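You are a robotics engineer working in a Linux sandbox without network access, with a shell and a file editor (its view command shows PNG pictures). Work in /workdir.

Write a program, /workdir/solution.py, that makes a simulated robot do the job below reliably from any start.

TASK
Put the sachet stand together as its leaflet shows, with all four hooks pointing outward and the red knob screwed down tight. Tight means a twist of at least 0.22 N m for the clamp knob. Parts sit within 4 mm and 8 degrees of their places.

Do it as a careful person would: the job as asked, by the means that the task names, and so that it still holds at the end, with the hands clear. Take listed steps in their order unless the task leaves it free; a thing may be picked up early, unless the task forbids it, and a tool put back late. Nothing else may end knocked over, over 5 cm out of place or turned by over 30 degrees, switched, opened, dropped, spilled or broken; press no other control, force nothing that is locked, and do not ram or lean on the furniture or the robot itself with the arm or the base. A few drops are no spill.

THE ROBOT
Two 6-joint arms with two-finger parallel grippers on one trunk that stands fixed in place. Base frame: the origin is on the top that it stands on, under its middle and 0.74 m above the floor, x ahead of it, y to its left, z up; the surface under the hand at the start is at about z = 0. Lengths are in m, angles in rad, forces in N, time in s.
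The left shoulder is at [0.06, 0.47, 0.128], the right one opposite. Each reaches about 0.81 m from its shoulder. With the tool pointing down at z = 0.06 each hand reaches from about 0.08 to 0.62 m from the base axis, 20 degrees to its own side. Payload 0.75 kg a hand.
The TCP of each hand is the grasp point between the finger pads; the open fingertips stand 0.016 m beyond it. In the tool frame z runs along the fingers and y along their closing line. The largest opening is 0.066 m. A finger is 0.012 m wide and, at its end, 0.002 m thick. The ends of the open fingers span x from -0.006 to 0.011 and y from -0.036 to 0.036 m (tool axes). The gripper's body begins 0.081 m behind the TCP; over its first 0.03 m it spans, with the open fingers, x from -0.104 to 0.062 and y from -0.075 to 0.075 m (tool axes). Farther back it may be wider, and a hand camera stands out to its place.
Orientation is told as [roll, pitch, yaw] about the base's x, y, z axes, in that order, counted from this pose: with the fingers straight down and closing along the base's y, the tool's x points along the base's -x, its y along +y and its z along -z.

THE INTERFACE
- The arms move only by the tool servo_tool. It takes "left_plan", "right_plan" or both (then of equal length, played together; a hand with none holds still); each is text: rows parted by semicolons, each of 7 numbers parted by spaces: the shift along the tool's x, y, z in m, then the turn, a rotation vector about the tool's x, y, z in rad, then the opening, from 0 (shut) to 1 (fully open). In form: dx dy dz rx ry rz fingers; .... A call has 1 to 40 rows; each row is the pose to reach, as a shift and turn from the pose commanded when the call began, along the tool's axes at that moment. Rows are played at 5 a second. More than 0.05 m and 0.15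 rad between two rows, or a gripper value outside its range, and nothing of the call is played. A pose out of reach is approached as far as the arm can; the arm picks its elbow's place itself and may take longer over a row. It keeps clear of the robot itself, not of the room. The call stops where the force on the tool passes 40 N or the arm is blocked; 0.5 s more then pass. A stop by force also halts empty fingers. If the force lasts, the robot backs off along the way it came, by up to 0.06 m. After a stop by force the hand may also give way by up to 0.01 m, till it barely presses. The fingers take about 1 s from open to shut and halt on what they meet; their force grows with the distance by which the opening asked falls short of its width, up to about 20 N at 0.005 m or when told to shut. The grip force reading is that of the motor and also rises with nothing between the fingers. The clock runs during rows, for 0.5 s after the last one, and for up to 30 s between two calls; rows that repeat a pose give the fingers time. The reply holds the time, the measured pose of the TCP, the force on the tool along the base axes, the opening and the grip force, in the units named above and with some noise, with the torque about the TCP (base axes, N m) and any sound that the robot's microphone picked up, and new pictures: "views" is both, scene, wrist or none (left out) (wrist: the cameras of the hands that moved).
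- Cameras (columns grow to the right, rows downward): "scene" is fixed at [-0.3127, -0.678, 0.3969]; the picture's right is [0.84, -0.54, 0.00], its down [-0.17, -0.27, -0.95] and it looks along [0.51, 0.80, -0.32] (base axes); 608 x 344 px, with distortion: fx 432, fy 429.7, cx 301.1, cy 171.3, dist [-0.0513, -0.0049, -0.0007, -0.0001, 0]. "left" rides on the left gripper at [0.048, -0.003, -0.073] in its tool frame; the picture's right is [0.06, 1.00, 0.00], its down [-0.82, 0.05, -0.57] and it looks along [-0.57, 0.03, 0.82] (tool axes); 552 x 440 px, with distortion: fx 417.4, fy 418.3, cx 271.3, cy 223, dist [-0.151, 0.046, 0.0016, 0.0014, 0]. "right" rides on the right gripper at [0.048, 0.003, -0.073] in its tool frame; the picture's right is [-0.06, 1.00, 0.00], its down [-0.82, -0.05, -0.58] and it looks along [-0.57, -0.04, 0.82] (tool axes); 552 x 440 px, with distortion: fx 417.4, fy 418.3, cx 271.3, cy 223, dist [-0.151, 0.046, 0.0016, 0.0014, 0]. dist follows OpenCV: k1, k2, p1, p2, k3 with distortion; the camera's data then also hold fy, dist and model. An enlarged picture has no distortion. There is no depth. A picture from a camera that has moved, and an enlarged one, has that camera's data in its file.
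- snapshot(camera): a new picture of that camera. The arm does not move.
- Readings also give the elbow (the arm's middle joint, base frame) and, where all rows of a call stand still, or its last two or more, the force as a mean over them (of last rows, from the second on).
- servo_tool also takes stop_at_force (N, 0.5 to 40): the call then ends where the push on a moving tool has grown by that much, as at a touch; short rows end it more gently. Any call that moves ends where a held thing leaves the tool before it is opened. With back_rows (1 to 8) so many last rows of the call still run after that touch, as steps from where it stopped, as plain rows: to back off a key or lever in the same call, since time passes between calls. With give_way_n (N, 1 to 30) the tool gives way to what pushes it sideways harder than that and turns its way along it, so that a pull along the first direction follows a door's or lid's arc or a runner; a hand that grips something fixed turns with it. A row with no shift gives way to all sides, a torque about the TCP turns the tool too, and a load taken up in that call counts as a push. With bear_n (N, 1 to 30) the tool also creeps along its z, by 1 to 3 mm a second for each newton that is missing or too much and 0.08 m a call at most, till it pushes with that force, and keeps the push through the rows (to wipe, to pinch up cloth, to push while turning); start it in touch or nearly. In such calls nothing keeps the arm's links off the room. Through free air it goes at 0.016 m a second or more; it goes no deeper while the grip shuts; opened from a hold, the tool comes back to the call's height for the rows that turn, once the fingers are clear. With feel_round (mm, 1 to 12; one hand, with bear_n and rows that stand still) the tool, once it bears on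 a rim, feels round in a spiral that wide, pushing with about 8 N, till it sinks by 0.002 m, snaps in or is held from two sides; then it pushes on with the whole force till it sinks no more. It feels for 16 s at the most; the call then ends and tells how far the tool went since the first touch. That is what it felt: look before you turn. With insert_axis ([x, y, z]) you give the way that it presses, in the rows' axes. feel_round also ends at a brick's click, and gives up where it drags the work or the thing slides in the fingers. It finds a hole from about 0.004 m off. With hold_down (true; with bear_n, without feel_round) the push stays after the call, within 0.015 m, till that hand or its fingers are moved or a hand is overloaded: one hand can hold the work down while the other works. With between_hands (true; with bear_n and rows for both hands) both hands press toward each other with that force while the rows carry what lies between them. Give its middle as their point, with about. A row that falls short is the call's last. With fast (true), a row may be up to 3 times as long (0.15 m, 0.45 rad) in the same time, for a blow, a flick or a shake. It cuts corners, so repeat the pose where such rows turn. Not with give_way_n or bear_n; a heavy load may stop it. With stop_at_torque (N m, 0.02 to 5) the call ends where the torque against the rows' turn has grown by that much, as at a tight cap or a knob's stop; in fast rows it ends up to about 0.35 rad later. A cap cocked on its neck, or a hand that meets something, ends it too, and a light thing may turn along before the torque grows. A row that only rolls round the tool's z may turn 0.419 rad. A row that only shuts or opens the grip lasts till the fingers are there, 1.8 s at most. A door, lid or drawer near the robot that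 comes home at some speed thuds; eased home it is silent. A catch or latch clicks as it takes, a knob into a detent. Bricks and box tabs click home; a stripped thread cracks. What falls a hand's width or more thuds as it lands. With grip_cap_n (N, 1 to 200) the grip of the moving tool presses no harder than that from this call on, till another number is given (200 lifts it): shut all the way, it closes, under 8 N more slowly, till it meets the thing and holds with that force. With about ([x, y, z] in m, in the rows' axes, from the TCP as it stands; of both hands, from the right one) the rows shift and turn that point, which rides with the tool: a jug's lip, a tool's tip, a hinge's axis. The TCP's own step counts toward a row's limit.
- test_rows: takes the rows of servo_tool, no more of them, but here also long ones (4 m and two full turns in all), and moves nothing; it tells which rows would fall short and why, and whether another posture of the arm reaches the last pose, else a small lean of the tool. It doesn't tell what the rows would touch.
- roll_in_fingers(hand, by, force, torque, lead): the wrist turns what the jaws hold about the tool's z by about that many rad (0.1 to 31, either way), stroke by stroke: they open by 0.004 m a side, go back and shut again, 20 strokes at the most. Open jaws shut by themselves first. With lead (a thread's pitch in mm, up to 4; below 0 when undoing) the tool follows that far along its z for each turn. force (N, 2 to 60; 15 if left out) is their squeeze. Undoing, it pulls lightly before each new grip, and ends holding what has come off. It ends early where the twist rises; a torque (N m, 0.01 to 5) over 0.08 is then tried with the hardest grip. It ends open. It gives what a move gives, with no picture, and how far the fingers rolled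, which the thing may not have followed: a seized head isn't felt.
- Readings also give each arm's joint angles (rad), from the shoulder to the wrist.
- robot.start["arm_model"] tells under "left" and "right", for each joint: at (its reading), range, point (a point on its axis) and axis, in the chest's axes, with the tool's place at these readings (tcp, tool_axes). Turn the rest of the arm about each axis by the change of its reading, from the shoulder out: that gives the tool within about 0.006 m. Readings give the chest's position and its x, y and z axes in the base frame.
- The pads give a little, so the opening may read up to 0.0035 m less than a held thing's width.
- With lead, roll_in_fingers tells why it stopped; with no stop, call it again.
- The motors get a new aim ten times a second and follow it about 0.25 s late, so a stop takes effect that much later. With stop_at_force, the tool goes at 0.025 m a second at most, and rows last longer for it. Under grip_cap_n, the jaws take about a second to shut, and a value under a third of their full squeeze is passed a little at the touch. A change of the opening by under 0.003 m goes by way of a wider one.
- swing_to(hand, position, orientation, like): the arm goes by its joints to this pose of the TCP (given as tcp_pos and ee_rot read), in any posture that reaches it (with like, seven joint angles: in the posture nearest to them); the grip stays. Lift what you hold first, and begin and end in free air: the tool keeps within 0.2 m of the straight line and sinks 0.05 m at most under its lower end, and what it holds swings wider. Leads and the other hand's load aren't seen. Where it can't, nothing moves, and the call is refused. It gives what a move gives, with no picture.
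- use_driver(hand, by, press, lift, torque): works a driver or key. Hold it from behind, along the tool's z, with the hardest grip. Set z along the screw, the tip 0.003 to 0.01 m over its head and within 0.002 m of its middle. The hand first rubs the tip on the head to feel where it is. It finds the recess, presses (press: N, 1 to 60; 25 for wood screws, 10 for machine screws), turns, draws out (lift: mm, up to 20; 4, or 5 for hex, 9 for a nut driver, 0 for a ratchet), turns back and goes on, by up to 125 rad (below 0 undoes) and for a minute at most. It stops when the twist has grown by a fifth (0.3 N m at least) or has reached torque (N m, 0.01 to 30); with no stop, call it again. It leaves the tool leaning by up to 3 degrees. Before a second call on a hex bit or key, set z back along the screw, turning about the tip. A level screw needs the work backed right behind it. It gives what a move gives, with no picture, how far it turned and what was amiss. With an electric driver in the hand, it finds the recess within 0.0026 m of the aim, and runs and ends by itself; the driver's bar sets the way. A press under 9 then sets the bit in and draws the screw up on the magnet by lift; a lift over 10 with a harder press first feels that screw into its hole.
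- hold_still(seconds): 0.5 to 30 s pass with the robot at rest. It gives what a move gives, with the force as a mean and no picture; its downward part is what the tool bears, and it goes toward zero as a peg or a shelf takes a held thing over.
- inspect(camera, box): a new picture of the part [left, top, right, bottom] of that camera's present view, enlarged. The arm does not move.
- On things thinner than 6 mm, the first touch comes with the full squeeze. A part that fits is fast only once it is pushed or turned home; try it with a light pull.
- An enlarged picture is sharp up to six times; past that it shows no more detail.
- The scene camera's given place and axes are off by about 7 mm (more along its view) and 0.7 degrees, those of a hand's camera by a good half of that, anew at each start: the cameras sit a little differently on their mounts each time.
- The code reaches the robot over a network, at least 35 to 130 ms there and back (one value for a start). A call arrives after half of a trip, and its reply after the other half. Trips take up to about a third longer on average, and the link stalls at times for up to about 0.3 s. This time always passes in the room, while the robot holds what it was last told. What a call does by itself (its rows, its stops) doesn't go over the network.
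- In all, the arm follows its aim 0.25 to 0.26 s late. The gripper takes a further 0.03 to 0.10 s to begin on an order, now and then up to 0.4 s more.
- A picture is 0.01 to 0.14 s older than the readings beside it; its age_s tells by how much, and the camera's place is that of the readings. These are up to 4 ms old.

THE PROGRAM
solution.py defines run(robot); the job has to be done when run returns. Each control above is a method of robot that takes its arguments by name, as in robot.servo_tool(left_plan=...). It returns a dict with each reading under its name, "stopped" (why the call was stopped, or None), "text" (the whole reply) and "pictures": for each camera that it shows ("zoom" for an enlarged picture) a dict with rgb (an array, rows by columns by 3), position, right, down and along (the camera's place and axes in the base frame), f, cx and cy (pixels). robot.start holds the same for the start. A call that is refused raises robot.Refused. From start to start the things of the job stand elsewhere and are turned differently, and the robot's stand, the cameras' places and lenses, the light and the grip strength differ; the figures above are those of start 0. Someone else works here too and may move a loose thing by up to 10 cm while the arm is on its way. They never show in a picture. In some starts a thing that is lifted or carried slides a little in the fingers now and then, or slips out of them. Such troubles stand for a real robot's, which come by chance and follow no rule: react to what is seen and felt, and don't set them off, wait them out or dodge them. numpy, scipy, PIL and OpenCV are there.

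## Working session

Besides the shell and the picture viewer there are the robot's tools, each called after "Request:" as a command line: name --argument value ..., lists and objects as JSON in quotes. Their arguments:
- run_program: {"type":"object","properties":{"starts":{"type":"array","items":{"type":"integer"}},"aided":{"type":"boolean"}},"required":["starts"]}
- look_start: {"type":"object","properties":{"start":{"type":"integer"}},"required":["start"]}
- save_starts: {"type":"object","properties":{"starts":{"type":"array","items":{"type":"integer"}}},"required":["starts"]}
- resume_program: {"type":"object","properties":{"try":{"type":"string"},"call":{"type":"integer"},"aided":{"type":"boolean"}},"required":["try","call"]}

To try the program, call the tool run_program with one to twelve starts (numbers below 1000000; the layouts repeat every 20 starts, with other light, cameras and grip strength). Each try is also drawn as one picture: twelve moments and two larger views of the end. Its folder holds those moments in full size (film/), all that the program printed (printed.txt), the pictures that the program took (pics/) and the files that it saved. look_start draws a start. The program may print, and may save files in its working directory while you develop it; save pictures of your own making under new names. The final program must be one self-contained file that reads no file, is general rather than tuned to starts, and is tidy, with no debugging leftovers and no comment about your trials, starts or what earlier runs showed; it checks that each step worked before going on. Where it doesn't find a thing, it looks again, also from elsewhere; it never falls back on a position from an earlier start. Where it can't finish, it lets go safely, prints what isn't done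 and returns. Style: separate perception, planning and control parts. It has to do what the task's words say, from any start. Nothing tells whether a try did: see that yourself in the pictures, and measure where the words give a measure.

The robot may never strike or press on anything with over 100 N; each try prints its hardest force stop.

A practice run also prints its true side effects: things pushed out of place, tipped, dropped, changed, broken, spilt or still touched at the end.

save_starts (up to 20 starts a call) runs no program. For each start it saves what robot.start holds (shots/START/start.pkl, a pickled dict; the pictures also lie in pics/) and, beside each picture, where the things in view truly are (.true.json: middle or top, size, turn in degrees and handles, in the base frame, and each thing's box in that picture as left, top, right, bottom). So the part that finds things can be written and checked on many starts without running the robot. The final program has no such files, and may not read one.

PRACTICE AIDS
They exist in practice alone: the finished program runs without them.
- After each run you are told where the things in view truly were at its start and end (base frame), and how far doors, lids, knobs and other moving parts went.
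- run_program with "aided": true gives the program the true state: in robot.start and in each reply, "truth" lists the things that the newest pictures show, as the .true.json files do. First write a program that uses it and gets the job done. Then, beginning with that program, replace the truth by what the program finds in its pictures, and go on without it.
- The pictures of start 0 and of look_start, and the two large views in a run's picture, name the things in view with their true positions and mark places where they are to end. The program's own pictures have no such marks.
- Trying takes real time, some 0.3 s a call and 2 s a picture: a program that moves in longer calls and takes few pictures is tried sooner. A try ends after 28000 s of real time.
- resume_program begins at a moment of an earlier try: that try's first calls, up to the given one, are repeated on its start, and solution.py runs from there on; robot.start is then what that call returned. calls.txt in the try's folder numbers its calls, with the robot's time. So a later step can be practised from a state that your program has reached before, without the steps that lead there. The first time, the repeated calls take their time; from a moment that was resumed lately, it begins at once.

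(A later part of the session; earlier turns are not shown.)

View /workdir/tmp/b.png

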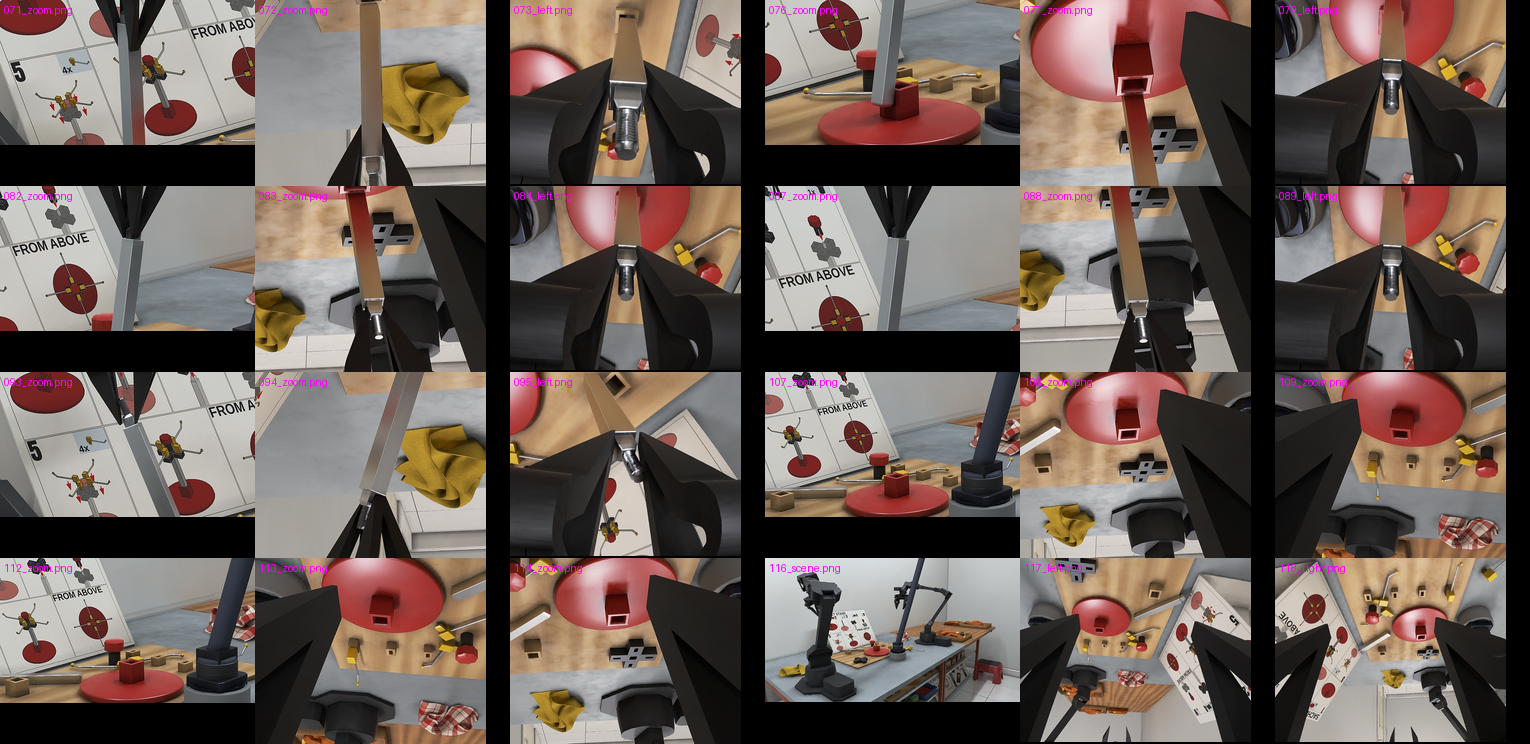

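```bash
cd /workdir && md5sum solution.py && wc -l solution.py && python3 -m py_compile solution.py && echo compiled && python3 dev/lint.py; ls -la --time-style=full-iso solution.py; diff -rq src tmp/src_032 && echo "src same as tested backup"; grep -nE "truth|open\(|pickle|imwrite|\.save\(|np\.load" solution.py | head; ls; find . -name "solution*.py" -not -path "./solution.py" | head
```

```text
5a7630c8649d370704ecc0deb756495f  solution.py
2364 solution.py
compiled
-rw-r--r-- 1 agent agent 115584 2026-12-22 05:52:18.931062011 +0000 solution.py
src same as tested backup
__pycache__
dev
pics
runs
shots
solution.py
src
start0
tmp
./runs/016_start3/solution.py
./runs/010_start5/solution.py
./runs/032_start119/solution.py
./runs/018_start7/solution.py
./runs/021_start37/solution.py
./runs/029_start107/solution.py
./runs/010_start16/solution.py
./runs/010_start7/solution.py
./runs/032_start118/solution.py
./runs/016_start2/solution.py
```

```bash
cd /workdir && md5sum solution.py runs/032_start*/solution.py; ls runs | sed 's/_start.*//' | sort | uniq -c | tail -8; for d in runs/032_start*; do echo "$d printed: $(wc -c < $d/printed.txt)"; done
```

```text
5a7630c8649d370704ecc0deb756495f  solution.py
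5a7630c8649d370704ecc0deb756495f  runs/032_start112/solution.py
5a7630c8649d370704ecc0deb756495f  runs/032_start113/solution.py
5a7630c8649d370704ecc0deb756495f  runs/032_start114/solution.py
5a7630c8649d370704ecc0deb756495f  runs/032_start115/solution.py
5a7630c8649d370704ecc0deb756495f  runs/032_start116/solution.py
5a7630c8649d370704ecc0deb756495f  runs/032_start117/solution.py
5a7630c8649d370704ecc0deb756495f  runs/032_start118/solution.py
5a7630c8649d370704ecc0deb756495f  runs/032_start119/solution.py
5a7630c8649d370704ecc0deb756495f  runs/032_start120/solution.py
5a7630c8649d370704ecc0deb756495f  runs/032_start121/solution.py
5a7630c8649d370704ecc0deb756495f  runs/032_start127/solution.py
5a7630c8649d370704ecc0deb756495f  runs/032_start128/solution.py
      1 025
     12 026
     12 027
      2 028
      1 029
      1 030
      1 031
     12 032
runs/032_start112 printed: 0
runs/032_start113 printed: 0
runs/032_start114 printed: 0
runs/032_start115 printed: 0
runs/032_start116 printed: 0
runs/032_start117 printed: 0
runs/032_start118 printed: 0
runs/032_start119 printed: 0
runs/032_start120 printed: 0
runs/032_start121 printed: 0
runs/032_start127 printed: 0
runs/032_start128 printed: 0
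```

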